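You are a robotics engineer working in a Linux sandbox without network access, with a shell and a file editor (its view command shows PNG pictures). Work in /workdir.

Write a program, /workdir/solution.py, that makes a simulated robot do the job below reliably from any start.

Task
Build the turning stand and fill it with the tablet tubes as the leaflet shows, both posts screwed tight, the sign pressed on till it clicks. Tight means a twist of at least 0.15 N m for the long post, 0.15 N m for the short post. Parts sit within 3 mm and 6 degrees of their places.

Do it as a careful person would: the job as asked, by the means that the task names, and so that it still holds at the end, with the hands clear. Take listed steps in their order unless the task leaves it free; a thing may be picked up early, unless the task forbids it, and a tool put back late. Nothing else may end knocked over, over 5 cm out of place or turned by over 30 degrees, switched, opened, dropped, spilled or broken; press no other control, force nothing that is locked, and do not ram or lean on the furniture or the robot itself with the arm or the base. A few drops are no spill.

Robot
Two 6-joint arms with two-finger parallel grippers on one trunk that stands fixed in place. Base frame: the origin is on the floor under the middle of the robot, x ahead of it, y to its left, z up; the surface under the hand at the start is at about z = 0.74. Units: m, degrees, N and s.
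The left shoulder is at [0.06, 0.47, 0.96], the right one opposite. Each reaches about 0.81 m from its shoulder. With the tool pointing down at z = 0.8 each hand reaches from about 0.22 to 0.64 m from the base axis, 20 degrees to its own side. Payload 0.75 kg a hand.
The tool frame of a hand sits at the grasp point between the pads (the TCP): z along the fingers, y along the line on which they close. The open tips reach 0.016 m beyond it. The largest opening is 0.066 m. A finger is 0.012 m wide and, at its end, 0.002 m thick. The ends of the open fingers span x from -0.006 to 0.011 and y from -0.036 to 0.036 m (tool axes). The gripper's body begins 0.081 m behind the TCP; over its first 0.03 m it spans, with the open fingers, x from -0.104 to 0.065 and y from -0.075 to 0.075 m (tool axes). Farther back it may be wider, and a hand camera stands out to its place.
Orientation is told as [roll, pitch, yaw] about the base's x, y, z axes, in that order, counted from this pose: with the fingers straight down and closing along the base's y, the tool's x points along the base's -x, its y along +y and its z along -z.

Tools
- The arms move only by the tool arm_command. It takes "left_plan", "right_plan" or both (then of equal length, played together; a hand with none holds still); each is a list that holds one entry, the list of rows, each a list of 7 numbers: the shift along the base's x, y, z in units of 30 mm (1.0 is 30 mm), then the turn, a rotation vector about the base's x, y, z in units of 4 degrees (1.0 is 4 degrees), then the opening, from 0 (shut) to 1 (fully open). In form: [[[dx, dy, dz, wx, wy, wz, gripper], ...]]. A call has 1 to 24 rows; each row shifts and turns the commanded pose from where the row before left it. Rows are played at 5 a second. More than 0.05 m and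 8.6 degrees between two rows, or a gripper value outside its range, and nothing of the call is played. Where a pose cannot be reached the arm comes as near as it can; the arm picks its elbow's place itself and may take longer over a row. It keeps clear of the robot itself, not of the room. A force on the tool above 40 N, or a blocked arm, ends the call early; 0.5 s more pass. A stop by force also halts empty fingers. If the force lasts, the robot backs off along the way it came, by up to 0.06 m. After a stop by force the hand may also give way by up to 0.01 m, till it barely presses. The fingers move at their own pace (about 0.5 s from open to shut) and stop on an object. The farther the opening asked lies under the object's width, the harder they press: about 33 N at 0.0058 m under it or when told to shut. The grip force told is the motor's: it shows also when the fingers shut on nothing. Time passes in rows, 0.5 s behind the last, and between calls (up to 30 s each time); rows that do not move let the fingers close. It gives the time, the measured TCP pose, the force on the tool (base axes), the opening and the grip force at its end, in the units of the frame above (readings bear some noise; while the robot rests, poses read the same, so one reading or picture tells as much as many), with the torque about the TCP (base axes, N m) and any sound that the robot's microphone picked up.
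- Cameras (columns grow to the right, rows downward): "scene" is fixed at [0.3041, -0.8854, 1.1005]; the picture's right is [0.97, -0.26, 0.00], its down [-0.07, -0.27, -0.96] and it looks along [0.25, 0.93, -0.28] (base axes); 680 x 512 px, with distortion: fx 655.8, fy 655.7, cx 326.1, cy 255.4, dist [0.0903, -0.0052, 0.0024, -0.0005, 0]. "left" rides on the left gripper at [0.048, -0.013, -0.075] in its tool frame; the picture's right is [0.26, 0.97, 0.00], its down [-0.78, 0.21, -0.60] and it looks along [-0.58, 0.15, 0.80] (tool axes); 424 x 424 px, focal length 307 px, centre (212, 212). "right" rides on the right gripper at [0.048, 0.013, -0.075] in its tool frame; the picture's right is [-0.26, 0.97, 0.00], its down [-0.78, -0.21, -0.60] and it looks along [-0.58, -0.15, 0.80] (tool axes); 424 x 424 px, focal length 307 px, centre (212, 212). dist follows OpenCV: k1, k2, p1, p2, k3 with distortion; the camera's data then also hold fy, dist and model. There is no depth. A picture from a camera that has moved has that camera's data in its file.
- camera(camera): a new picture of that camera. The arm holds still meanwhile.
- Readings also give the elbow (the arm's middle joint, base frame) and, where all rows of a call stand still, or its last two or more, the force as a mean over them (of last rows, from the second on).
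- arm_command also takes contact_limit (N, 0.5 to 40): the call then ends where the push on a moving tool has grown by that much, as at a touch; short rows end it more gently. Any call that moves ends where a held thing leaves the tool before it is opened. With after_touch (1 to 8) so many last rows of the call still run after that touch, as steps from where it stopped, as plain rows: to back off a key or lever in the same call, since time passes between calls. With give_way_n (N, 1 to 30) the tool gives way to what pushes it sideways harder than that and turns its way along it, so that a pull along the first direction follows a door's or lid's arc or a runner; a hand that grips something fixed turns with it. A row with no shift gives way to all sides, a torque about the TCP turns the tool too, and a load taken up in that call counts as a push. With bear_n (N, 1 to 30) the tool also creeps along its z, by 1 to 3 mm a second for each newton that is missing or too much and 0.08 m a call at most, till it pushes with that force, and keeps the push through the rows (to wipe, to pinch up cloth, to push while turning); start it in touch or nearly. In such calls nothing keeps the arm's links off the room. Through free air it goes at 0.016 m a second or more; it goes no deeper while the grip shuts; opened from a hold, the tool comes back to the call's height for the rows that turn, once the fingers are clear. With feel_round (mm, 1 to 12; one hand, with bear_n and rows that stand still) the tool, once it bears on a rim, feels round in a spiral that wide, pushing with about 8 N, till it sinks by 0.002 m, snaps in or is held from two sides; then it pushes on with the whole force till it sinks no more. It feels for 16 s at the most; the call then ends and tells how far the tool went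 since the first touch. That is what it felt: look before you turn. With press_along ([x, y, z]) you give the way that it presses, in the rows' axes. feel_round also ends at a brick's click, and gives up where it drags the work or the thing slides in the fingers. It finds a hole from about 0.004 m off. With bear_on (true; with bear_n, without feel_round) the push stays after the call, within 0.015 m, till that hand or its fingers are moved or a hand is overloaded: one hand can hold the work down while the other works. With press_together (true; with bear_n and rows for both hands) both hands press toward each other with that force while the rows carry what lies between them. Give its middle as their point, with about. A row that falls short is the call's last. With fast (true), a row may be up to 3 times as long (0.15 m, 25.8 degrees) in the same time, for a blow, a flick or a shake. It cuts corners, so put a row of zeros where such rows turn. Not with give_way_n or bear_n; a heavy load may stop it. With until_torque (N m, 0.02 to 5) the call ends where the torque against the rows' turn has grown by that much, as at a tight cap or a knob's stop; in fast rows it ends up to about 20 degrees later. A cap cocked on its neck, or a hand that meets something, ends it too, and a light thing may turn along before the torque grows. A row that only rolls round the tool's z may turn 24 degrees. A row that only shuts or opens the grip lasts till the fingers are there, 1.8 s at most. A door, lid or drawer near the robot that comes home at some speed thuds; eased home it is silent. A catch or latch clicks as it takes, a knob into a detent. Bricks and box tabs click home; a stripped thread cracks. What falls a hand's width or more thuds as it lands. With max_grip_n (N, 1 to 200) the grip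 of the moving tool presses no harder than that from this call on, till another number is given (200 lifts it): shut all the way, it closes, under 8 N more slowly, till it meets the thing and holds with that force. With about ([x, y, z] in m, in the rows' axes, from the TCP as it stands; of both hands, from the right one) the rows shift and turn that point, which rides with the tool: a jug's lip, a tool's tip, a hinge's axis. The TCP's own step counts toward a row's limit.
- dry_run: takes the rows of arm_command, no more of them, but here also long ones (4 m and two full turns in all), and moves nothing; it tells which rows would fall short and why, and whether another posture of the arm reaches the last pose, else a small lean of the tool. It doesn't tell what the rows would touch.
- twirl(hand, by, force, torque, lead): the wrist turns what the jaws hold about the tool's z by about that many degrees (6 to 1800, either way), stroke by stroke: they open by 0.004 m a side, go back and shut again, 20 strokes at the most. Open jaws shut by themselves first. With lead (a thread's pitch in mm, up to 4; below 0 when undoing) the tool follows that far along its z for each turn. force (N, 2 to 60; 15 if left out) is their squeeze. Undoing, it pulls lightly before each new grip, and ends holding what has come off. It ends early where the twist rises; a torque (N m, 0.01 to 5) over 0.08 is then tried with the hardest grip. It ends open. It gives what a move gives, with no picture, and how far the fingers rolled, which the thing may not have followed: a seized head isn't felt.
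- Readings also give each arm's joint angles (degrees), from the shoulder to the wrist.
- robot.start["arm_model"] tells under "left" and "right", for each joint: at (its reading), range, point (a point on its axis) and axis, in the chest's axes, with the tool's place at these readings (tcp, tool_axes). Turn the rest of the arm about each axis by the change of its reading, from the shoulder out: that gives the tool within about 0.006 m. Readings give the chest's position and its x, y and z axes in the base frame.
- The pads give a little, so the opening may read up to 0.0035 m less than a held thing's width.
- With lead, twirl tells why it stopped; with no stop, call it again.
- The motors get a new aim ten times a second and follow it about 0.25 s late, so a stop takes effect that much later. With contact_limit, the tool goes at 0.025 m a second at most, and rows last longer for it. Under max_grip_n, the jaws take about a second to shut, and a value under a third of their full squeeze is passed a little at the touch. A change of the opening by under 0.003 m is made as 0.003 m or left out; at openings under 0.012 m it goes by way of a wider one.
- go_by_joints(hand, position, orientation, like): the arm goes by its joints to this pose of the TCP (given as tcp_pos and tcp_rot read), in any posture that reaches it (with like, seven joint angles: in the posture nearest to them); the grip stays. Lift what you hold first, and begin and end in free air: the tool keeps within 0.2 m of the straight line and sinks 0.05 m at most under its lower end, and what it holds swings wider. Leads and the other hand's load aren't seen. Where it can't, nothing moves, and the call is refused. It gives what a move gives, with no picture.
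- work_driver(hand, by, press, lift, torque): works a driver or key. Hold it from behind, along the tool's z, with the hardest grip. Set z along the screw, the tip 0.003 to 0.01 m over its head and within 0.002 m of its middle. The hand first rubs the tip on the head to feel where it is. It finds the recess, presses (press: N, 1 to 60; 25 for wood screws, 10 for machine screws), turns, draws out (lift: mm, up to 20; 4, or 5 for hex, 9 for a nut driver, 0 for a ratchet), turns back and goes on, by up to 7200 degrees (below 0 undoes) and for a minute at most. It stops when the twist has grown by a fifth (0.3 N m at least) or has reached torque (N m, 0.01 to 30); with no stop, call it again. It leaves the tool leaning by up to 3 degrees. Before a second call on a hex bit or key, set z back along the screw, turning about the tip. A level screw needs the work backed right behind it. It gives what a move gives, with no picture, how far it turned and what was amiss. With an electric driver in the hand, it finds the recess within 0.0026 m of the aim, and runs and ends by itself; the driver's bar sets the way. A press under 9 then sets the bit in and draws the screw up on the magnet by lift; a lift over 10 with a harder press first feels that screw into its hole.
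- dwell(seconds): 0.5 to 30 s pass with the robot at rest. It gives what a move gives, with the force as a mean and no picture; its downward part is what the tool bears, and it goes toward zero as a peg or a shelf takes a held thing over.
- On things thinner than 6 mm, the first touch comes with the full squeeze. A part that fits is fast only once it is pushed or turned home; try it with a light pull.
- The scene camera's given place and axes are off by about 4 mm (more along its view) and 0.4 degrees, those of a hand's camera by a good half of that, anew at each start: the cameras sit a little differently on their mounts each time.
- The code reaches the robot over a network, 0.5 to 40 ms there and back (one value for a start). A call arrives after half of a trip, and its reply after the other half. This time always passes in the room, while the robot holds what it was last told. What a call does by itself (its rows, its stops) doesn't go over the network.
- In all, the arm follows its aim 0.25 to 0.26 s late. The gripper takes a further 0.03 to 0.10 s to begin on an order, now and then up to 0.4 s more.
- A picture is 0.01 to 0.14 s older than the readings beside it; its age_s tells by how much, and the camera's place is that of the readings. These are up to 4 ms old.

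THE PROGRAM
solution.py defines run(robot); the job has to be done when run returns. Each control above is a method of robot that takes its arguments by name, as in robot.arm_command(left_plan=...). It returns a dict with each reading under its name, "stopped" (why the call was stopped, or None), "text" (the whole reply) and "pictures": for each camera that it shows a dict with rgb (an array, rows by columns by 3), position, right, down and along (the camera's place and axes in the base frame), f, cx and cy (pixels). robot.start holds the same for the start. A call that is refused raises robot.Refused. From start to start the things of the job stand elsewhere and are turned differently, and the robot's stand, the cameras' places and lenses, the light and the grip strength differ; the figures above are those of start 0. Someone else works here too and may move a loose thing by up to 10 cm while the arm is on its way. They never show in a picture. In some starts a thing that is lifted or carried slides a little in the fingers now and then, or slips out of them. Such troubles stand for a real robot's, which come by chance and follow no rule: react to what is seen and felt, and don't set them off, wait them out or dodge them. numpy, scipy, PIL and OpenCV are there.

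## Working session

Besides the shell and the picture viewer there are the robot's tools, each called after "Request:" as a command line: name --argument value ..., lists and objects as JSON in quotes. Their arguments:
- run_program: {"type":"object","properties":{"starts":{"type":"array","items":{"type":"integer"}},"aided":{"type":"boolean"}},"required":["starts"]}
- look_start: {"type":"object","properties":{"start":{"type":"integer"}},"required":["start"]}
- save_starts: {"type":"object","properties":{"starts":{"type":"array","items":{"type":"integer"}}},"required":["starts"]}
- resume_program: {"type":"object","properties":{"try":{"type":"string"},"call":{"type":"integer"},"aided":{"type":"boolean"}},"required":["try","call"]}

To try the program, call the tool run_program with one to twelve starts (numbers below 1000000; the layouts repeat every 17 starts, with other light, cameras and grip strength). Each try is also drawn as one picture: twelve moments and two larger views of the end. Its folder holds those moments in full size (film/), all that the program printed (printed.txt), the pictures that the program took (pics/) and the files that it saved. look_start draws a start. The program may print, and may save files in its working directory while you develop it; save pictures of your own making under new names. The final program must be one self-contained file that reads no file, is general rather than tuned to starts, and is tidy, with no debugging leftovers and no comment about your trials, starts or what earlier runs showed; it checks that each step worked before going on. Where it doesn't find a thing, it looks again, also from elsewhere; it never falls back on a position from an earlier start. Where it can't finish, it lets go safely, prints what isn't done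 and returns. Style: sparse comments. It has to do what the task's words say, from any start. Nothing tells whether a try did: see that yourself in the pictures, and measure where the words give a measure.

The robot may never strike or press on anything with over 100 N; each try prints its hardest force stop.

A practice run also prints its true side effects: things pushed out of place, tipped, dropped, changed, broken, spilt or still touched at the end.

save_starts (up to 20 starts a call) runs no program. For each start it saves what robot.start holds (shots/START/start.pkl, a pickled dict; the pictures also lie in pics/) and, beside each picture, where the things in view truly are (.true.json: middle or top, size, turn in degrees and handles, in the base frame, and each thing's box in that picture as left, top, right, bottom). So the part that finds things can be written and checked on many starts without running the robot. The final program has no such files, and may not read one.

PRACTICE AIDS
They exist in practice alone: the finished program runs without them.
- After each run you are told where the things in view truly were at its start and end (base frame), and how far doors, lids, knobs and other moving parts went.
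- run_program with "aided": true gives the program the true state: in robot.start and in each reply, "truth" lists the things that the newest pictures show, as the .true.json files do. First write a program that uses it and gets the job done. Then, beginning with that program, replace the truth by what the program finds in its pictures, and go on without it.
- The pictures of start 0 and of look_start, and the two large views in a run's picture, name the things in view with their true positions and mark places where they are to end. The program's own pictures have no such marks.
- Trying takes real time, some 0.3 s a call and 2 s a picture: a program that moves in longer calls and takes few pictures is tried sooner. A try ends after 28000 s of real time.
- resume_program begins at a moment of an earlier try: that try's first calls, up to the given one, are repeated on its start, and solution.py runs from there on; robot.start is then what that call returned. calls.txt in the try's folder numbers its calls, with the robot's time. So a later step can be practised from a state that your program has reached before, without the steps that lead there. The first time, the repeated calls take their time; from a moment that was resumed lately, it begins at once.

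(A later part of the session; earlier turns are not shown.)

```bash
cd /workdir; cat src/f_plan.py src/h_job.py
```

```text
# ---------------------------------------------------------------- planning

# Angles between the fingers and a thing's axis. For fitting it, the camera has to see it from the side.
FITTING_TILTS = np.array([0, 10, -10, 18, 26, 35]) * DEG
ALL_TILTS = np.r_[FITTING_TILTS, np.array([-18, -26, -35, 45, -45, 53, 60, 70]) * DEG]
RIGHTING_TILTS = np.array([45, 55, 65, -40, -47, -55]) * DEG
CROSS_TILTS = np.r_[RIGHTING_TILTS, np.array([78, 90, 105, 120, 135, -70, -90, -110, -125]) * DEG]
# Balls round the gripper's rail, motor, wrist and cameras, in mm: x, y, z, radius.
HAND_BALLS = MM * np.array([(x, y, -95, 19) for x in (-12, 12) for y in range(-63, 64, 18)]
                           + [(-12, 0, -122, 27), (12, 0, -122, 27), (0, 0, -150, 39), (0, 0, -175, 39),
                              (54, -14, -83, 22), (38, -7, -98, 19), (-88, 0, -111, 34), (-62, 0, -111, 34)])
Stance = collections.namedtuple("Stance", "cost arm hold")


def finger_balls():
    sections = np.transpose(FINGER[::-1])
    for z in np.arange(16, -80, -7) * MM:
        x0, x1, thick = (np.interp(z, sections[0], values) for values in sections[1:])
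        for x, side in itertools.product(np.linspace(x0 + thick / 2, x1 - thick / 2, 3), (1, -1)):
            yield x, side * thick / 2, z, thick / 2


FINGER_BALLS = np.array(list(finger_balls()))


def hand_balls(arm, width):
    return np.vstack([FINGER_BALLS + np.sign(FINGER_BALLS) * [0, width / 2, 0, 0], HAND_BALLS * [1, arm.sign, 1, 1]])


def trunk_distance(arm, P):
    """Distance to the robot's bench and to the arm's own column."""
    x, y, z = (P - arm.shoulder).T
    return np.minimum(past_edge(x - 0.12, z + 0.12), past_edge(np.hypot(x, y) - 0.1, z - 0.04))


def grasp(thing, tilt):
    """The tool's pose in the thing's frame. A hand that has to stretch far uses its fingertips."""
    pad = max(thing.pad, 12 * MM * (tilt > 57 * DEG))
    hold = pose(R=ry(np.pi - tilt)) @ pose([-3 * MM * np.sin(tilt), 0, -pad])
    z, x0, x1, _ = FINGER[0]
    return shifted(hold, (thing.tips - apply(hold, np.array([[x0, 0, z], [x1, 0, z]]))[:, 2].min()) * UP)


def fits_hand(arm, thing, hold):
    balls = hand_balls(arm, thing.gape)
    return (thing.distance(apply(thing.frame @ hold, balls[:, :3])) > balls[:, 3]).all()


def strain(path):
    """Grows as joints come near their limits or the wrist turns far aside."""
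    path = np.array(path)
    spare = np.minimum(path - JOINT_LOW, JOINT_HIGH - path).min(0)
    return np.exp(-spare / (10 * DEG)).sum() + 0.25 * abs(path[0, 3]) + 0.1 * abs(path[0, 5])


def off_line(P, a, b):
    """Distance on the table from P to the line between a and b."""
    P, a, b = (np.asarray(v)[..., :2] for v in (P, a, b))
    along = np.clip(((P - a) * (b - a)).sum(-1) / (((b - a) ** 2).sum(-1) + 1e-12), 0, 1)
    return norm(a + along[..., None] * (b - a) - P, axis=-1)


class Planner:
    def __init__(self, world, clutter):
        self.world, self.clutter = world, clutter

    def gaps(self, arm, path, width, obstacles, load=None):
        """For each posture, the least distance from the arm and its load to anything else."""
        balls = hand_balls(arm, width)
        if load:
            balls = np.vstack([balls, np.c_[apply(load.offset, load.skin), np.zeros(len(load.skin))]])
        radii, P, base = np.r_[balls[:, 3], [45 * MM] * 8], [], arm.base()
        for q in path:
            T, joints, _ = arm.links(q + arm.errors[6:12])
            P.append(apply(base, np.vstack([apply(T, balls[:, :3]), np.linspace(joints[2], joints[3], 8)])))
        P = np.vstack(P)
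        gap = np.min([self.clutter.distance(P), P[:, 2] - TABLE + 4 * MM, trunk_distance(arm, P)], 0)
        for thing in obstacles:
            off = P - apply(thing.frame, thing.height / 2 * UP)
            near = np.einsum("ij,ij->i", off, off) < (np.hypot(thing.radius, thing.height / 2) + 0.075) ** 2
            if near.any():
                gap[near] = np.minimum(gap[near], thing.distance(P[near]))
        return (gap.reshape(len(path), -1) - radii).min(1)

    def stance(self, arm, thing, T, hold, sweep, obstacles=None):
        """The best turn of a hold about the axis of the thing at T. sweep gives the tool's poses that must be free."""
        if norm(T[:3, 3] - arm.shoulder) > 0.85:
            return None
        obstacles = self.world.others(thing) if obstacles is None else obstacles
        options, best = [], None
        for angle in np.arange(0, 360, 12) * DEG:
            turned = pose(R=rz(angle)) @ hold
            tools = sweep(T @ turned)
            if all(norm(tool[:3, 3] - HAND * tool[:3, 2] - arm.shoulder) < 0.62 for tool in tools):
                path = [arm.solve(tool) for tool in tools]
                if all(q is not None for q in path) and np.ptp(path, axis=0).max() < 100 * DEG:
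                    options.append((strain(path) + 1.5 * (1 + tools[0][2, 2]) + 5 * abs(tools[0][2, 1]), turned, path))
        for cost, turned, path in sorted(options, key=lambda option: option[0]):
            if best and cost > best.cost:
                break
            gap = self.gaps(arm, path, thing.gape, obstacles).min()
            cost += 3 * np.exp(-gap / (5 * MM))
            if gap > 2 * MM and (not best or cost < best.cost):
                best = Stance(cost, arm, turned)
        return best

    def stances(self, thing, T, ways, rise, obstacles=None):
        """For each of the ways (an arm and a tilt) that works, the best stance from which to come down on the thing at T."""
        found = {(arm, tilt): self.stance(arm, thing, T, grasp(thing, tilt), rising(rise), obstacles)
                 for arm, tilt in ways if fits_hand(arm, thing, grasp(thing, tilt))}
        return {way: stance for way, stance in found.items() if stance}

    def route(self, arm, goal, load):
        """Joint waypoints to the goal that keep clear of everything, or None."""
        obstacles, width = self.world.others(load), max(arm.width, arm.opening)
        ends = [arm.q, goal]
        end_gaps = self.gaps(arm, ends, width, obstacles, load)
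        end_places = np.array([arm.told(q)[:3, 3] for q in ends])
        detours = np.array([(side, -up - back, 1.2 * back, 0, up - 0.2 * back, 0)
                            for side in (0, 10, -10) for up in (0, 7, 15, 25, 38) for back in (0, 20, 45)]) * DEG
        nodes = [np.clip(q + d, np.minimum(JOINT_LOW, q), np.maximum(JOINT_HIGH - 4 * DEG, q)) for q in ends for d in detours]

        @functools.cache
        def spare(i, j):
            path = np.linspace(nodes[i], nodes[j], 3 + int(effort(nodes[i] - nodes[j]) / 0.025))
            places = np.array([arm.told(q)[:3, 3] for q in path])
            wanted = (end_gaps - 3 * MM + 0.15 * norm(places[:, None] - end_places, axis=2)).min(1)
            return (self.gaps(arm, path, width, obstacles, load) - np.minimum(wanted, 25 * MM)).min()

        last = len(detours)
        routes = [list(dict.fromkeys([0, i, last + j, last])) for i in range(last) for j in range(last)]
        routes.sort(key=lambda r: sum(0.15 + effort(nodes[i] - nodes[j]) for i, j in zip(r, r[1:])))
        for allowed in (0, -5 * MM):
            for route in routes:
                if all(spare(*leg) > allowed for leg in [route[:2], route[-2:], *zip(route, route[1:])]):
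                    return [nodes[i] for i in route[1:]]
        return None

    def stretch(self, arm, P, site):
        """How far the arm has to reach to places P; out of its reach where a stand at the site is in between."""
        return norm((P - arm.shoulder)[..., :2], axis=-1) + (off_line(site, arm.shoulder, P) < 0.115)

    def in_the_way(self, thing, foot, site):
        blocks = off_line(thing.at, foot.at, site) < foot.radius + thing.radius + 8 * MM
        if thing.name in ("brass bearing", "orange turntable"):
            return blocks
        return blocks | (np.min([self.stretch(arm, thing.at, site) for arm in self.world.arms], 0) > 0.78)

    def free_table(self, radius, step):
        P = np.array([(x, y, TABLE) for x in np.arange(self.clutter.front + radius, 0.68, step) for y in np.arange(-0.5, 0.5, step)])
        return P[self.clutter.distance(P + 12 * MM * UP) > radius + 0.06]

    def sites(self, foot):
        """Places for the stand, best first: one hand has to reach straight down on its top, the other at a slant."""
        P = self.free_table(foot.radius - 0.01, 0.01)
        left, right = (norm((P - arm.shoulder)[:, :2], axis=1) for arm in self.world.arms)
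        cost = 2 * norm(P - foot.at, axis=1) + 25 * np.maximum(left - 0.6, 0) + 25 * np.maximum(right - 0.63, 0)
        for thing in self.world.others(foot):
            cost += self.in_the_way(thing, foot, P) + np.exp(-(norm(P - thing.at, axis=1) - thing.radius) ** 2 / 0.01) / 3
        fit = np.minimum(left, right) < 0.51
        return P[fit][np.argsort(cost[fit])]

    def spots(self, thing, arms, track, lying):
        """Free places off the foot's track to which one of the arms can bring the thing, and from which it can go
        straight to the stand, best first."""
        radius, site = max(thing.radius, lying * (thing.height - thing.length / 2)), track[1]
        P = self.free_table(radius + 0.01, 0.02)
        room = np.min([other.distance(P + 5 * MM * UP) for other in self.world.others(thing)], 0) - radius
        fitters = [arm for arm in self.world.arms if norm((site - arm.shoulder)[:2]) < (0.69 if thing.kind == "tube" else 0.63)]
        to, fro = (np.min([self.stretch(arm, P, site) for arm in group], 0) for group in (arms, fitters or arms))
        fit = (room > 0.025) & (np.maximum(to, fro) < 0.73) & (off_line(P, *track) > radius + 0.1)
        fit &= norm(P - thing.at, axis=1) > 0.05
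        excess = [0.16 + radius - norm(P - site, axis=1), self.clutter.front + 0.09 - P[:, 0], to - 0.68, 3 * (fro - 0.62)]
        cost = norm((P - thing.at)[:, :2], axis=1) + 0.5 * np.exp(-room / 0.03) + 3 * np.maximum(excess, 0).sum(0)
        return P[fit][np.argsort(cost[fit])]


def effort(change):
    return norm(change * [0.55, 0.55, 0.4, 0.22, 0.22, 0.11])


def rising(height):
    return lambda tool: [shifted(tool, h * UP) for h in np.linspace(0, height, 3)]


# ---------------------------------------------------------------- the job

PITCH = 1.25 * MM / (360 * DEG)
THREAD, FREE_RUN = 1440 * DEG, 1400 * DEG
Step = collections.namedtuple("Step", "name done do")
Plan = collections.namedtuple("Plan", "cost key stance seat")


class Job(Hands):
    def __init__(self, robot):
        self.foot, bearing, sign = Thing("foot", "black"), Thing("bearing", "brass"), Thing("sign", "red")
        lower, upper = Thing("turntable", "orange"), Thing("turntable", "blue")
        long, short = Thing("long post", "white"), Thing("short post", "white")
        self.tubes = {deck: [Thing("tube", deck.colour) for _ in CUPS] for deck in (lower, upper)}
        super().__init__(robot, [self.foot, lower, upper, *self.tubes[lower], *self.tubes[upper], sign, long, short, bearing])
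        self.site = None
        self.tried = collections.Counter()
        self.steps = [
            Step("bring the foot within reach", self.foot_in_place, self.place_foot),
            self.mounting(bearing, self.foot, 18, depth=47, pilot=12),
            self.mounting(lower, self.foot, 28, depth=37, pilot=12),
            self.mounting(long, self.foot, 66, depth=11, proud=5),
            Step("screw the long post tight", lambda: long.fast, lambda: self.screw(long, 66 * MM)),
            *self.filling(lower),
            self.mounting(upper, long, 90, depth=37, pilot=12),
            self.mounting(short, long, 128, depth=11, proud=5),
            Step("screw the short post tight", lambda: short.fast, lambda: self.screw(short, 128 * MM)),
            *self.filling(upper),
            self.mounting(sign, short, 75, depth=14, proud=1),
            Step("press the sign till it clicks", lambda: sign.fast, lambda: self.press(sign)),
        ]

    def mounting(self, thing, parent, height, **fit):
        thing.seats = [Seat(parent, pose(height * MM * UP), **{name: size * MM for name, size in fit.items()})]
        return Step(f"put the {thing.name} on", lambda: thing.parent is parent, lambda: self.mount(thing))

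    def filling(self, deck):
        for tube in self.tubes[deck]:
            tube.seats = [Seat(deck, pose(cup + 3 * MM * UP), 18 * MM) for cup in CUPS]
        return [Step(f"put {deck.colour} tube {n} in", lambda n=n: len(self.loaded(deck)) >= n, lambda: self.fill(deck))
                for n in range(1, len(CUPS) + 1)]

    def loaded(self, deck):
        return [tube for tube in self.tubes[deck] if tube.parent is deck]

    def takes(self, thing, tilts):
        return self.planner.stances(thing, thing.frame, itertools.product(self.arms, tilts), thing.headroom)

    def plans(self, thing, takes, seats):
        """Ways to carry the thing to one of the first seats that work. A way costs more each time that it is tried."""
        plans = []
        for seat in seats:
            for way, put in self.planner.stances(thing, seat.frame, takes, seat.rise(thing)).items():
                key = (thing, seat.parent, *way)
                cost = takes[way].cost + put.cost + 0.3 * (put.arm is not self.busy) + self.tried[key]
                plans.append(Plan(cost, key, takes[way], seat))
            if len(plans) > 8 and seat.parent is None:
                break
        return plans

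    def carry_out(self, plans):
        if plans:
            _, key, stance, seat = min(plans, key=lambda plan: plan.cost)
            self.tried[key] += 1
            self.carry(key[0], stance, seat)
        return bool(plans)

    def table_seats(self, thing, arms, lying=False):
        """Free places on the table; a lying thing is to point at the nearer arm, which can then right it."""
        foot = self.foot.at if self.foot.known else self.foot.last_seen
        spots = self.planner.spots(thing, arms, (foot, foot if self.site is None else self.site), lying) if arms else []
        return [Seat(None, thing.resting(spot, lying * heading(self.nearest_arm(spot).shoulder - spot), lying)) for spot in spots[:100]]

    def shift(self, things):
        """Stands one of the things where it is out of the way and easy to take; failing that, makes room for it."""
        loose = [t for t in self.world.others(self.foot, *things) if t.parent is None and norm(t.middle - things[0].middle) < 0.2]
        for thing in things + sorted(loose, key=lambda t: t.distance(things[0].middle[None])[0]):
            for tilts, lying in [(RIGHTING_TILTS, False), (CROSS_TILTS, True)] if thing.lying else [(ALL_TILTS, False)]:
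                takes = self.takes(thing, tilts)
                seats = [seat for seat in self.table_seats(thing, {arm for arm, _ in takes}, lying)
                         if thing in things or norm(seat.frame[:3, 3] - things[0].middle) > 0.2]
                if self.carry_out(self.plans(thing, takes, seats)):
                    return
        raise Setback(f"the {things[0].name} cannot be taken")

    def nearest_arm(self, place):
        return min(self.arms, key=lambda arm: norm(arm.shoulder - place))

    def foot_in_place(self):
        return any(t.parent is self.foot for t in self.world.things) or (
            self.foot.fast and self.foot.known and norm(self.foot.at - self.site) < 0.02)

    def place_foot(self):
        foot, planner = self.foot, self.planner

        def drag(site, obstacles):
            def sweep(tool):
                there = shifted(tool, site - foot.at)
                return rising(foot.headroom)(tool) + [between(tool, there, s) for s in (0.25, 0.5, 0.75)] + rising(foot.headroom)(there)

            found = (planner.stance(arm, foot, foot.frame, grasp(foot, tilt), sweep, obstacles)
                     for arm in self.arms for tilt in ALL_TILTS if fits_hand(arm, foot, grasp(foot, tilt)))
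            return min(filter(None, found), key=lambda stance: stance.cost, default=None)

        for site in planner.sites(foot)[:60]:
            blockers = [t for t in self.world.others(foot) if planner.in_the_way(t, foot, site)]
            stance = drag(site, self.world.others(foot, *blockers))
            if stance:
                break
        else:
            raise Setback("there is no room for the stand")
        self.site = site
        if blockers:
            return self.shift(blockers)
        if norm(site - foot.at) > 0.01:
            self.take(foot, stance.arm, stance.hold)
            stance.arm.drag((site - foot.at) * [1, 1, 0])
            self.let_go(stance.arm, Seat(None, foot.frame))
        self.site = foot.at
        foot.fast = norm((foot.at - self.nearest_arm(foot.at).shoulder)[:2]) < 0.522

    def mount(self, thing):
        if not self.carry_out(self.plans(thing, self.takes(thing, FITTING_TILTS), thing.seats)):
            self.shift([thing])

    def fill(self, deck):
        cups = [cup for cup in self.tubes[deck][0].seats if all(norm(t.at - cup.frame[:3, 3]) > 0.02 for t in self.world.others())]
        takes = {tube: self.takes(tube, FITTING_TILTS) for tube in self.tubes[deck] if tube.parent is None}
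        loose = sorted(takes, key=lambda tube: -len(takes[tube]))
        loaders = [arm for arm in self.arms if any(a is arm for a, _ in takes[loose[0]])]
        if not (any(self.carry_out(self.plans(tube, takes[tube], cups)) for tube in loose)
                or any(self.spin(deck, cups, arm) for arm in loaders)):
            self.shift(loose)

    def spin(self, deck, cups, loader):
        """Turns the turntable by one of its tubes so that an empty cup comes round to the arm that loads it."""
        facing = heading(loader.shoulder - deck.at)
        needed = min((wrap(facing - heading(cup.frame[:3, 3] - deck.at)) for cup in cups), key=abs)
        obstacles, options = self.world.others(deck, *self.loaded(deck)), []

        def arc(tool, angle, rows):
            return [deck.frame @ pose(R=rz(a)) @ inv(deck.frame) @ tool for a in np.linspace(0, angle, rows)]

        for arm, tube, tilt, most in itertools.product(self.arms, self.loaded(deck), (18, 27, 36, 45), (90, 75, 60, 45, 30)):
            angle = np.clip(needed, -most * DEG, most * DEG)
            hold = pose(R=rz(heading(local(tube.frame, deck.at)))) @ grasp(tube, tilt * DEG)
            tools = arc(tube.frame @ hold, angle, 5)
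            path = [arm.solve(shifted(tool, lift * UP)) for tool in tools for lift in (0, tube.headroom)]
            if abs(angle) > 20 * DEG and all(q is not None for q in path):
                gap = self.planner.gaps(arm, path, tube.gape, obstacles).min()
                if gap > 3 * MM:
                    cost = strain(path) + 3 * np.exp(-gap / (5 * MM)) + 0.5 * (arm is not loader) - 2 * abs(angle)
                    options.append((cost, arm, tube, hold, angle))
        if not options:
            return False
        _, arm, tube, hold, angle = min(options, key=lambda option: option[0])
        self.reach_round(tube, arm, hold)
        arm.grip(tube.girth + 1 * MM)
        before = heading(apply(arm.frame, inv(hold)[:3, 3]) - deck.at)
        arm.through(arc(tube.frame @ hold, angle, 3 + int(abs(angle) / (4 * DEG))), learn=False)
        deck.offset = deck.offset @ pose(R=rz(heading(apply(arm.frame, inv(hold)[:3, 3]) - deck.at) - before))
        arm.grip(tube.gape)
        self.world.jolt(tube)
        self.withdraw(arm, tube.headroom)
        return True

    def screw(self, post, home):
        """Turns the post down in strokes till it is tight at the height of home."""
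        arm = self.nearest_arm(post.at)

        def hold(roll):
            ahead = pose(R=rz(heading(-local(post.frame, arm.shoulder)))) @ grasp(post, 0)
            q = arm.solve(post.frame @ ahead, RESERVE)
            self.check(arm, q is not None)
            return ahead @ pose(R=rz(roll - q[5]))

        self.reach_round(post, arm, hold(0))
        frictions = []
        while not post.fast and len(frictions) < 9:
            if not arm.aim_known:
                arm.renew_aim()
            self.check(arm, arm.roll(-STROKE, 18 * DEG))
            frictions.append(-arm.twist)
            self.align(arm, lambda: post.frame @ hold(-STROKE), 0.5 * MM, [post])
            arm.grip(0)
            before = arm.q[5]
            if post.turned < FREE_RUN:
                arm.roll(min(arm.aim[5] + FREE_RUN - post.turned, STROKE), 13.5 * DEG, until_torque=0.18)
            tight = arm.tighten(np.median(frictions))
            post.turned += arm.q[5] - before
            post.offset[2, 3] = home + PITCH * max(THREAD - post.turned, 0)
            arm.grip(post.gape)
            self.world.jolt(post)
            post.fast = tight and post.turned > FREE_RUN - 90 * DEG
        self.look(arm)
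        self.withdraw(arm, post.headroom)
        if not post.fast:
            raise Setback(f"the {post.name} does not get tight")

    def press(self, sign):
        def clicked():
            return any("snap" in arm.heard for arm in self.arms)

        if not clicked():
            takes = self.takes(sign, ALL_TILTS)
            if not takes:
                raise Setback("the sign is out of reach")
            _, arm, hold = min(takes.values(), key=lambda stance: stance.cost + 5 * abs(stance.hold[2, 0]))
            self.reach_round(sign, arm, hold)
            arm.grip(0)
            arm.press_down(clicked)
            arm.grip(sign.gape)
            self.world.jolt(sign.parent)
            self.withdraw(arm, sign.headroom)
        if not clicked():
            raise Setback("the sign did not click")
        sign.fast = True

    def get_clear(self):
        """Frees the hand from wherever a setback has left it."""
        arm = self.busy or self.arms[0]
        if self.load_of(arm) is self.foot:
            return self.let_go(arm, Seat(None, self.foot.frame))
        if not self.load_of(arm) and arm.opening < arm.width:
            arm.grip(arm.width + 11 * MM)
        arm.line(self.farthest(arm, arm.frame, 0.08 * UP), 10 * MM, learn=False)
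        self.check(arm)
        self.look(arm)

    def empty_hands(self):
        for arm in filter(self.load_of, self.arms):
            thing = self.load_of(arm)
            self.set_down(arm, self.table_seats(thing, [arm]) + self.table_seats(thing, [arm], thing.lying))

    def advance(self, upset):
        """Does the one thing that is next."""
        if upset:
            self.get_clear()
        if self.world.lose_the_missed():
            self.search()
        self.empty_hands()
        fallen = [t for t in self.world.others() if t.lying]
        if fallen and self.site is not None:
            self.shift(fallen)
        else:
            self.undone()[0].do()

    def undone(self):
        return [step for step in self.steps if not step.done()]

    def work(self):
        self.survey()
        rounds, setbacks, upset = collections.Counter(), collections.Counter(), False
        while self.undone():
            step = self.undone()[0]
            rounds[step] += 1
            if rounds[step] > 20 or setbacks[step] > 6:
                return
            try:
                self.advance(upset)
                upset = False
            except (Setback, self.robot.Refused) as setback:
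                print("Setback:", setback)
                setbacks[step] += 1
                upset = True

    def finish(self):
        if self.busy:
            if self.undone():
                self.get_clear()
                self.empty_hands()
            self.go(self.busy, PARK)


def run(robot):
    job = Job(robot)
    for stage in (job.work, job.finish):
        try:
            stage()
        except (Setback, robot.Refused) as setback:
            print("Setback:", setback)
    undone = [step.name for step in job.undone()]
    print("Not done: " + "; ".join(undone) if undone else "The stand is built and filled.")
```

```bash
cd /workdir; cat src/g_hands.py
```

```text
# ---------------------------------------------------------------- looking, taking and putting

PARK = np.array([0, -25, 110, 0, 85, 0]) * DEG
# Lookouts of the left hand, mirrored for the right: its x and y, the x and y that it looks at, its roll.
LOOKOUTS = [(0.30, 0.12, 0.42, -0.03, 15), (0.44, 0.14, 0.56, 0.00, -70), (0.52, 0.17, 0.54, 0.10, -145),
            (0.57, 0.30, 0.58, 0.26, -120), (0.56, 0.48, 0.56, 0.42, -80), (0.30, 0.44, 0.42, 0.46, 0),
            (0.42, 0.34, 0.56, 0.46, 60), (0.44, 0.26, 0.40, 0.28, 130), (0.32, 0.30, 0.48, 0.20, 0)]
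# Ways to look at one place: how far short of it the hand is, how far round the shoulder, how high, its roll.
CIRCLING = [(0.08, 0, 0.24, 0), (0.02, 13, 0.26, 50), (0.16, 14, 0.24, 20), (0.16, -14, 0.24, -20), (0.02, -13, 0.26, -50),
            (0.05, 0, 0.33, -130)]


class Setback(Exception):
    """Something did not work this time."""


class Seat(collections.namedtuple("Seat", "parent offset depth pilot proud", defaults=(0, 0, 0))):
    """Where a thing belongs, on a part or on the table. Coming down, it passes a loose pilot, enters the close fit
    at depth above its place, and rests at proud."""

    @property
    def frame(self):
        return self.offset if self.parent is None else self.parent.frame @ self.offset

    def above(self, height):
        return shifted(self.frame, height * (UP if self.parent is None else self.frame[:3, 2]))

    def holding(self, thing):
        """The offset of the thing once it has settled here."""
        return self.offset @ pose(self.proud * UP, rz(heading((inv(self.frame) @ thing.frame)[:3, 0])))

    def rise(self, thing):
        return max(self.depth + self.pilot + 18 * MM, thing.headroom)


def looking_at(arm, at, target, roll):
    T = pose(at, rz(heading(at - arm.shoulder)) @ ry(np.pi) @ rz(roll))
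    for _ in range(4):
        eye = T @ arm.lens()
        T = pose(at, swing(eye[:3, 2], target - eye[:3, 3]) @ T[:3, :3])
    return arm.solve(T)


def circling(arm, target):
    """Postures from which the camera sees a place from several sides."""
    out = (target - arm.shoulder)[:2]
    for back, side, up, roll in CIRCLING:
        at = arm.shoulder + np.clip(norm(out) - back, 0.28, 0.55) * toward(heading(out) + side * DEG)
        q = looking_at(arm, np.r_[at[:2], (TABLE + target[2]) / 2 + up], target, roll * DEG)
        if q is not None:
            yield q


def lookouts(arm, height):
    found = (looking_at(arm, np.array([x, y * arm.sign, TABLE + height]), np.array([tx, ty * arm.sign, TABLE]), roll * DEG * arm.sign)
             for x, y, tx, ty, roll in LOOKOUTS)
    return [q for q in found if q is not None]


class Hands:
    def __init__(self, robot, things):
        self.robot = robot
        self.arms = [Arm(robot, side) for side in ("left", "right")]
        self.world = Tracker(self.arms, things)
        self.planner = None
        self.busy = None

    def picture(self, arm):
        return View(arm, self.robot.camera(camera=arm.side)["pictures"][arm.side]["rgb"])

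    def look(self, arm, *needed):
        view = self.picture(arm)
        for thing in set(self.world.observe(view)) & set(needed):
            thing.missed += 1
            raise Setback(f"the {thing.name} is not where it was")
        return view

    def look_at_load(self, arm):
        self.world.loosen(self.load_of(arm), SHAKE)
        self.look(arm)

    def survey(self):
        views = []
        for arm in self.arms:
            views.append(self.picture(arm))
            arm.renew_aim()
            arm.travel(PARK)
        for height in (0.31, 0.27, 0.34):
            for arm in self.arms:
                for q in lookouts(arm, height):
                    arm.travel(q)
                    views.append(self.picture(arm))
                arm.travel(PARK)
                arm.cast = colour_cast(view for view in views if view.arm is arm)
            if not self.world.others():
                self.world.calibrate(views)
            find_standing(self.world, views)
            for view in views:
                self.world.observe(view)
            for view in views:
                view.place()
            if not self.world.missing():
                break
        if not self.world.others():
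            raise Setback("no part is to be seen")
        self.planner = Planner(self.world, Clutter(views, self.world.others()))

    def load_of(self, arm):
        return next((t for t in self.world.others() if t.parent is arm), None)

    def check(self, arm, moved=True):
        load = self.load_of(arm)
        if load and arm.width < load.girth - 7 * MM:
            self.world.lose(load)
            raise Setback(f"the {load.name} slipped out")
        if not moved:
            raise Setback(f"the {arm.side} arm was stopped: {arm.stopped or 'out of reach'}")

    def go(self, arm, q):
        if self.busy not in (None, arm):
            self.go(self.busy, PARK)
        self.busy = arm
        route = self.planner.route(arm, q, self.load_of(arm))
        if route is None:
            raise Setback(f"the {arm.side} arm has no free way")
        if not arm.aim_known:
            arm.renew_aim()
        for waypoint in route:
            self.check(arm, arm.travel(waypoint))

    def line(self, arm, T, step=8 * MM, **options):
        self.check(arm, arm.line(T, step, **options))

    def farthest(self, arm, T, way):
        """The farthest pose along the way from T that the arm can take freely."""
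        path = list(itertools.takewhile(lambda q: q is not None, (arm.solve(shifted(T, s * way)) for s in np.linspace(0, 1, 9))))
        if not path:
            return T
        load = self.load_of(arm)
        gaps = np.array([self.planner.gaps(arm, path, max(arm.width, arm.opening), self.world.others(load), carried)
                         for carried in {None, load}])
        free = np.logical_and.accumulate((gaps > np.minimum(gaps[:, :1] - 3 * MM, 12 * MM)).all(0)).sum()
        return shifted(T, (free - 1) / 8 * way)

    def come_over(self, arm, T):
        """Goes to where the camera has T before it."""
        q = arm.solve(self.farthest(arm, T, -0.06 * T[:3, 2]))
        if q is None:
            raise Setback(f"the {arm.side} arm does not reach")
        self.go(arm, q)

    def align(self, arm, target, tolerance, needed, load=None):
        """Looks and corrects until the tool, or the bottom of its load, is where the target pose has it."""
        def error():
            point = load.offset[:3, 3] if load else np.zeros(3)
            return norm((apply(arm.frame, point) - apply(target(), point)) * [1, 1, 0.4])

        for _ in range(4):
            self.look(arm, *needed)
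            if error() < 1.3 * tolerance:
                return
            for _ in range(6):
                self.check(arm, arm.through([target()]))
                if error() < tolerance:
                    break
                tolerance *= 1.04
        if error() > 2 * tolerance:
            raise Setback(f"the {arm.side} hand does not settle")

    def reach_round(self, thing, arm, hold):
        """Brings the open fingers round the thing."""
        arm.opening = thing.gape
        above = thing.headroom * UP
        self.come_over(arm, shifted(thing.frame @ hold, above))
        for lift in (above, 0):
            self.look(arm, thing)
            for moved in self.world.lose_the_missed():
                raise Setback(f"the {moved.name} is not where it was")
            self.line(arm, shifted(thing.frame @ hold, lift))
        self.align(arm, lambda: thing.frame @ hold, 0.9 * MM, [thing])

    def take(self, thing, arm, hold):
        self.reach_round(thing, arm, hold)
        arm.grip(0)
        if not -5 * MM < arm.width - thing.girth < 3 * MM:
            arm.grip(thing.gape)
            raise Setback(f"the fingers missed the {thing.name}")
        offset = inv(arm.frame) @ thing.frame
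        pinch = apply(offset, hold[2, 3] * UP)
        squared = pose(pinch * [1, 0, 1], swing(offset[:3, 2], offset[:3, 2] * [1, 0, 1])) @ pose(-pinch)
        self.world.put(thing, arm, squared @ offset, PINCH)

    def let_go(self, arm, seat):
        thing = self.load_of(arm)
        arm.relax()
        arm.grip(thing.gape)
        if seat.parent is None:
            self.world.put(thing, None, thing.resting(thing.middle, thing.angle, thing.lying), spread(2.5, 0, 0, 3))
        else:
            play = 0.8 if thing.kind == "tube" else 0.3
            self.world.put(thing, seat.parent, seat.holding(thing), spread(play, 0.3, play, 4))
        self.withdraw(arm, thing.headroom)
        self.confirm(arm, thing)

    def withdraw(self, arm, rise):
        self.line(arm, self.farthest(arm, arm.frame, rise * UP))
        self.line(arm, self.farthest(arm, arm.frame, -0.06 * arm.frame[:3, 2]), 15 * MM)
        self.look(arm)

    def confirm(self, arm, thing):
        """Makes sure that the thing is seen where it is believed to be."""
        for q in circling(arm, thing.at):
            if not thing.confirmed:
                self.look_from(arm, q)
        if not thing.confirmed:
            self.world.lose(thing)
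            raise Setback(f"the {thing.name} is not where it was put")

    def carry(self, thing, stance, seat):
        arm = stance.arm
        self.take(thing, arm, stance.hold)
        self.line(arm, self.farthest(arm, arm.frame, 0.11 * UP), 12 * MM)
        self.look_at_load(arm)
        self.put(arm, seat)

    def put(self, arm, seat):
        thing = self.load_of(arm)
        stance = self.planner.stance(arm, thing, seat.frame, inv(thing.offset), rising(seat.rise(thing)))
        if not stance:
            raise Setback(f"the {thing.name} cannot be put in place as it is held")
        spin = stance.hold @ thing.offset

        def over(height):
            return seat.above(height) @ spin @ inv(thing.offset)

        self.come_over(arm, over(seat.depth + seat.pilot + 18 * MM))
        self.look_at_load(arm)
        if seat.parent is None:
            self.line(arm, over(5 * MM))
            self.look(arm)
            self.line(arm, over(-2 * MM), 3 * MM, learn=False)
        elif not any(self.insert(arm, thing, seat, over, feel) for feel in (False, True, True)):
            raise Setback(f"the {thing.name} does not go in")
        self.let_go(arm, seat)

    def insert(self, arm, thing, seat, over, feel):
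        """Lowers the thing into its seat. Where it lands on the rim instead, it is lifted off again."""
        def height():
            return local(seat.frame, thing.at)[2]

        gates = [(seat.depth + seat.pilot, 1.3 * MM)] * (seat.pilot > 0) + [(seat.depth, (0.75 if thing.kind == "tube" else 0.55) * MM)]
        for gate, tolerance in gates:
            self.line(arm, over(gate + 4 * MM))
            self.align(arm, functools.partial(over, gate + 4 * MM), tolerance, [seat.parent, thing], thing)
        rim = seat.depth - 3 * MM
        for stop in [*np.arange(seat.depth - 9 * MM, seat.proud + 3 * MM, -14 * MM), seat.proud - 2 * MM]:
            self.line(arm, over(stop), 4 * MM, learn=False)
            if feel and height() > rim:
                arm.feel_in()
                self.check(arm)
            if height() > min(stop + 7 * MM, rim):
                break
        self.world.jolt(seat.parent)
        self.look_at_load(arm)
        if height() < max(seat.proud + 3 * MM, seat.depth - 8 * MM):
            return True
        self.line(arm, shifted(arm.frame, (seat.depth + seat.pilot + 18 * MM - height()) * UP), learn=False)
        if not arm.aim_known:
            arm.renew_aim()
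        self.world.jolt(seat.parent)
        self.look_at_load(arm)
        return False

    def set_down(self, arm, seats):
        thing = self.load_of(arm)
        for seat in seats:
            if self.planner.stance(arm, thing, seat.frame, inv(thing.offset), rising(seat.rise(thing))):
                return self.put(arm, seat)
        raise Setback(f"there is no place to set the {thing.name} down")

    def look_from(self, arm, q):
        """A list with the view from that posture, or an empty one where the arm cannot get there."""
        load = self.load_of(arm)
        if self.planner.gaps(arm, [q], FULL_OPENING, self.world.others(load), load)[0] < 0.025 or not self.planner.route(arm, q, load):
            return []
        self.go(arm, q)
        if not load and arm.opening < FULL_OPENING:
            arm.grip(FULL_OPENING)
        return [self.look(arm)]

    def search(self):
        """Looks for what is missing: first round where it was, then over the whole table."""
        last = self.world.missing()[0].last_seen * [1, 1, 0] + TABLE * UP
        arms = sorted(self.arms, key=lambda arm: (bool(self.load_of(arm)), norm(last - arm.shoulder)))
        views = []
        for arm, q in [(arms[0], q) for q in circling(arms[0], last)] + [(arm, q) for arm in arms for q in lookouts(arm, 0.31)]:
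            views += self.look_from(arm, q)
            if len(views) >= 3:
                self.world.lose_the_missed()
                find_standing(self.world, views)
                for thing in self.world.missing():
                    find_fallen(self.world, views, self.planner.clutter, thing)
                if not self.world.missing():
                    return
        raise Setback(f"the {self.world.missing()[0].name} is nowhere to be seen")
```

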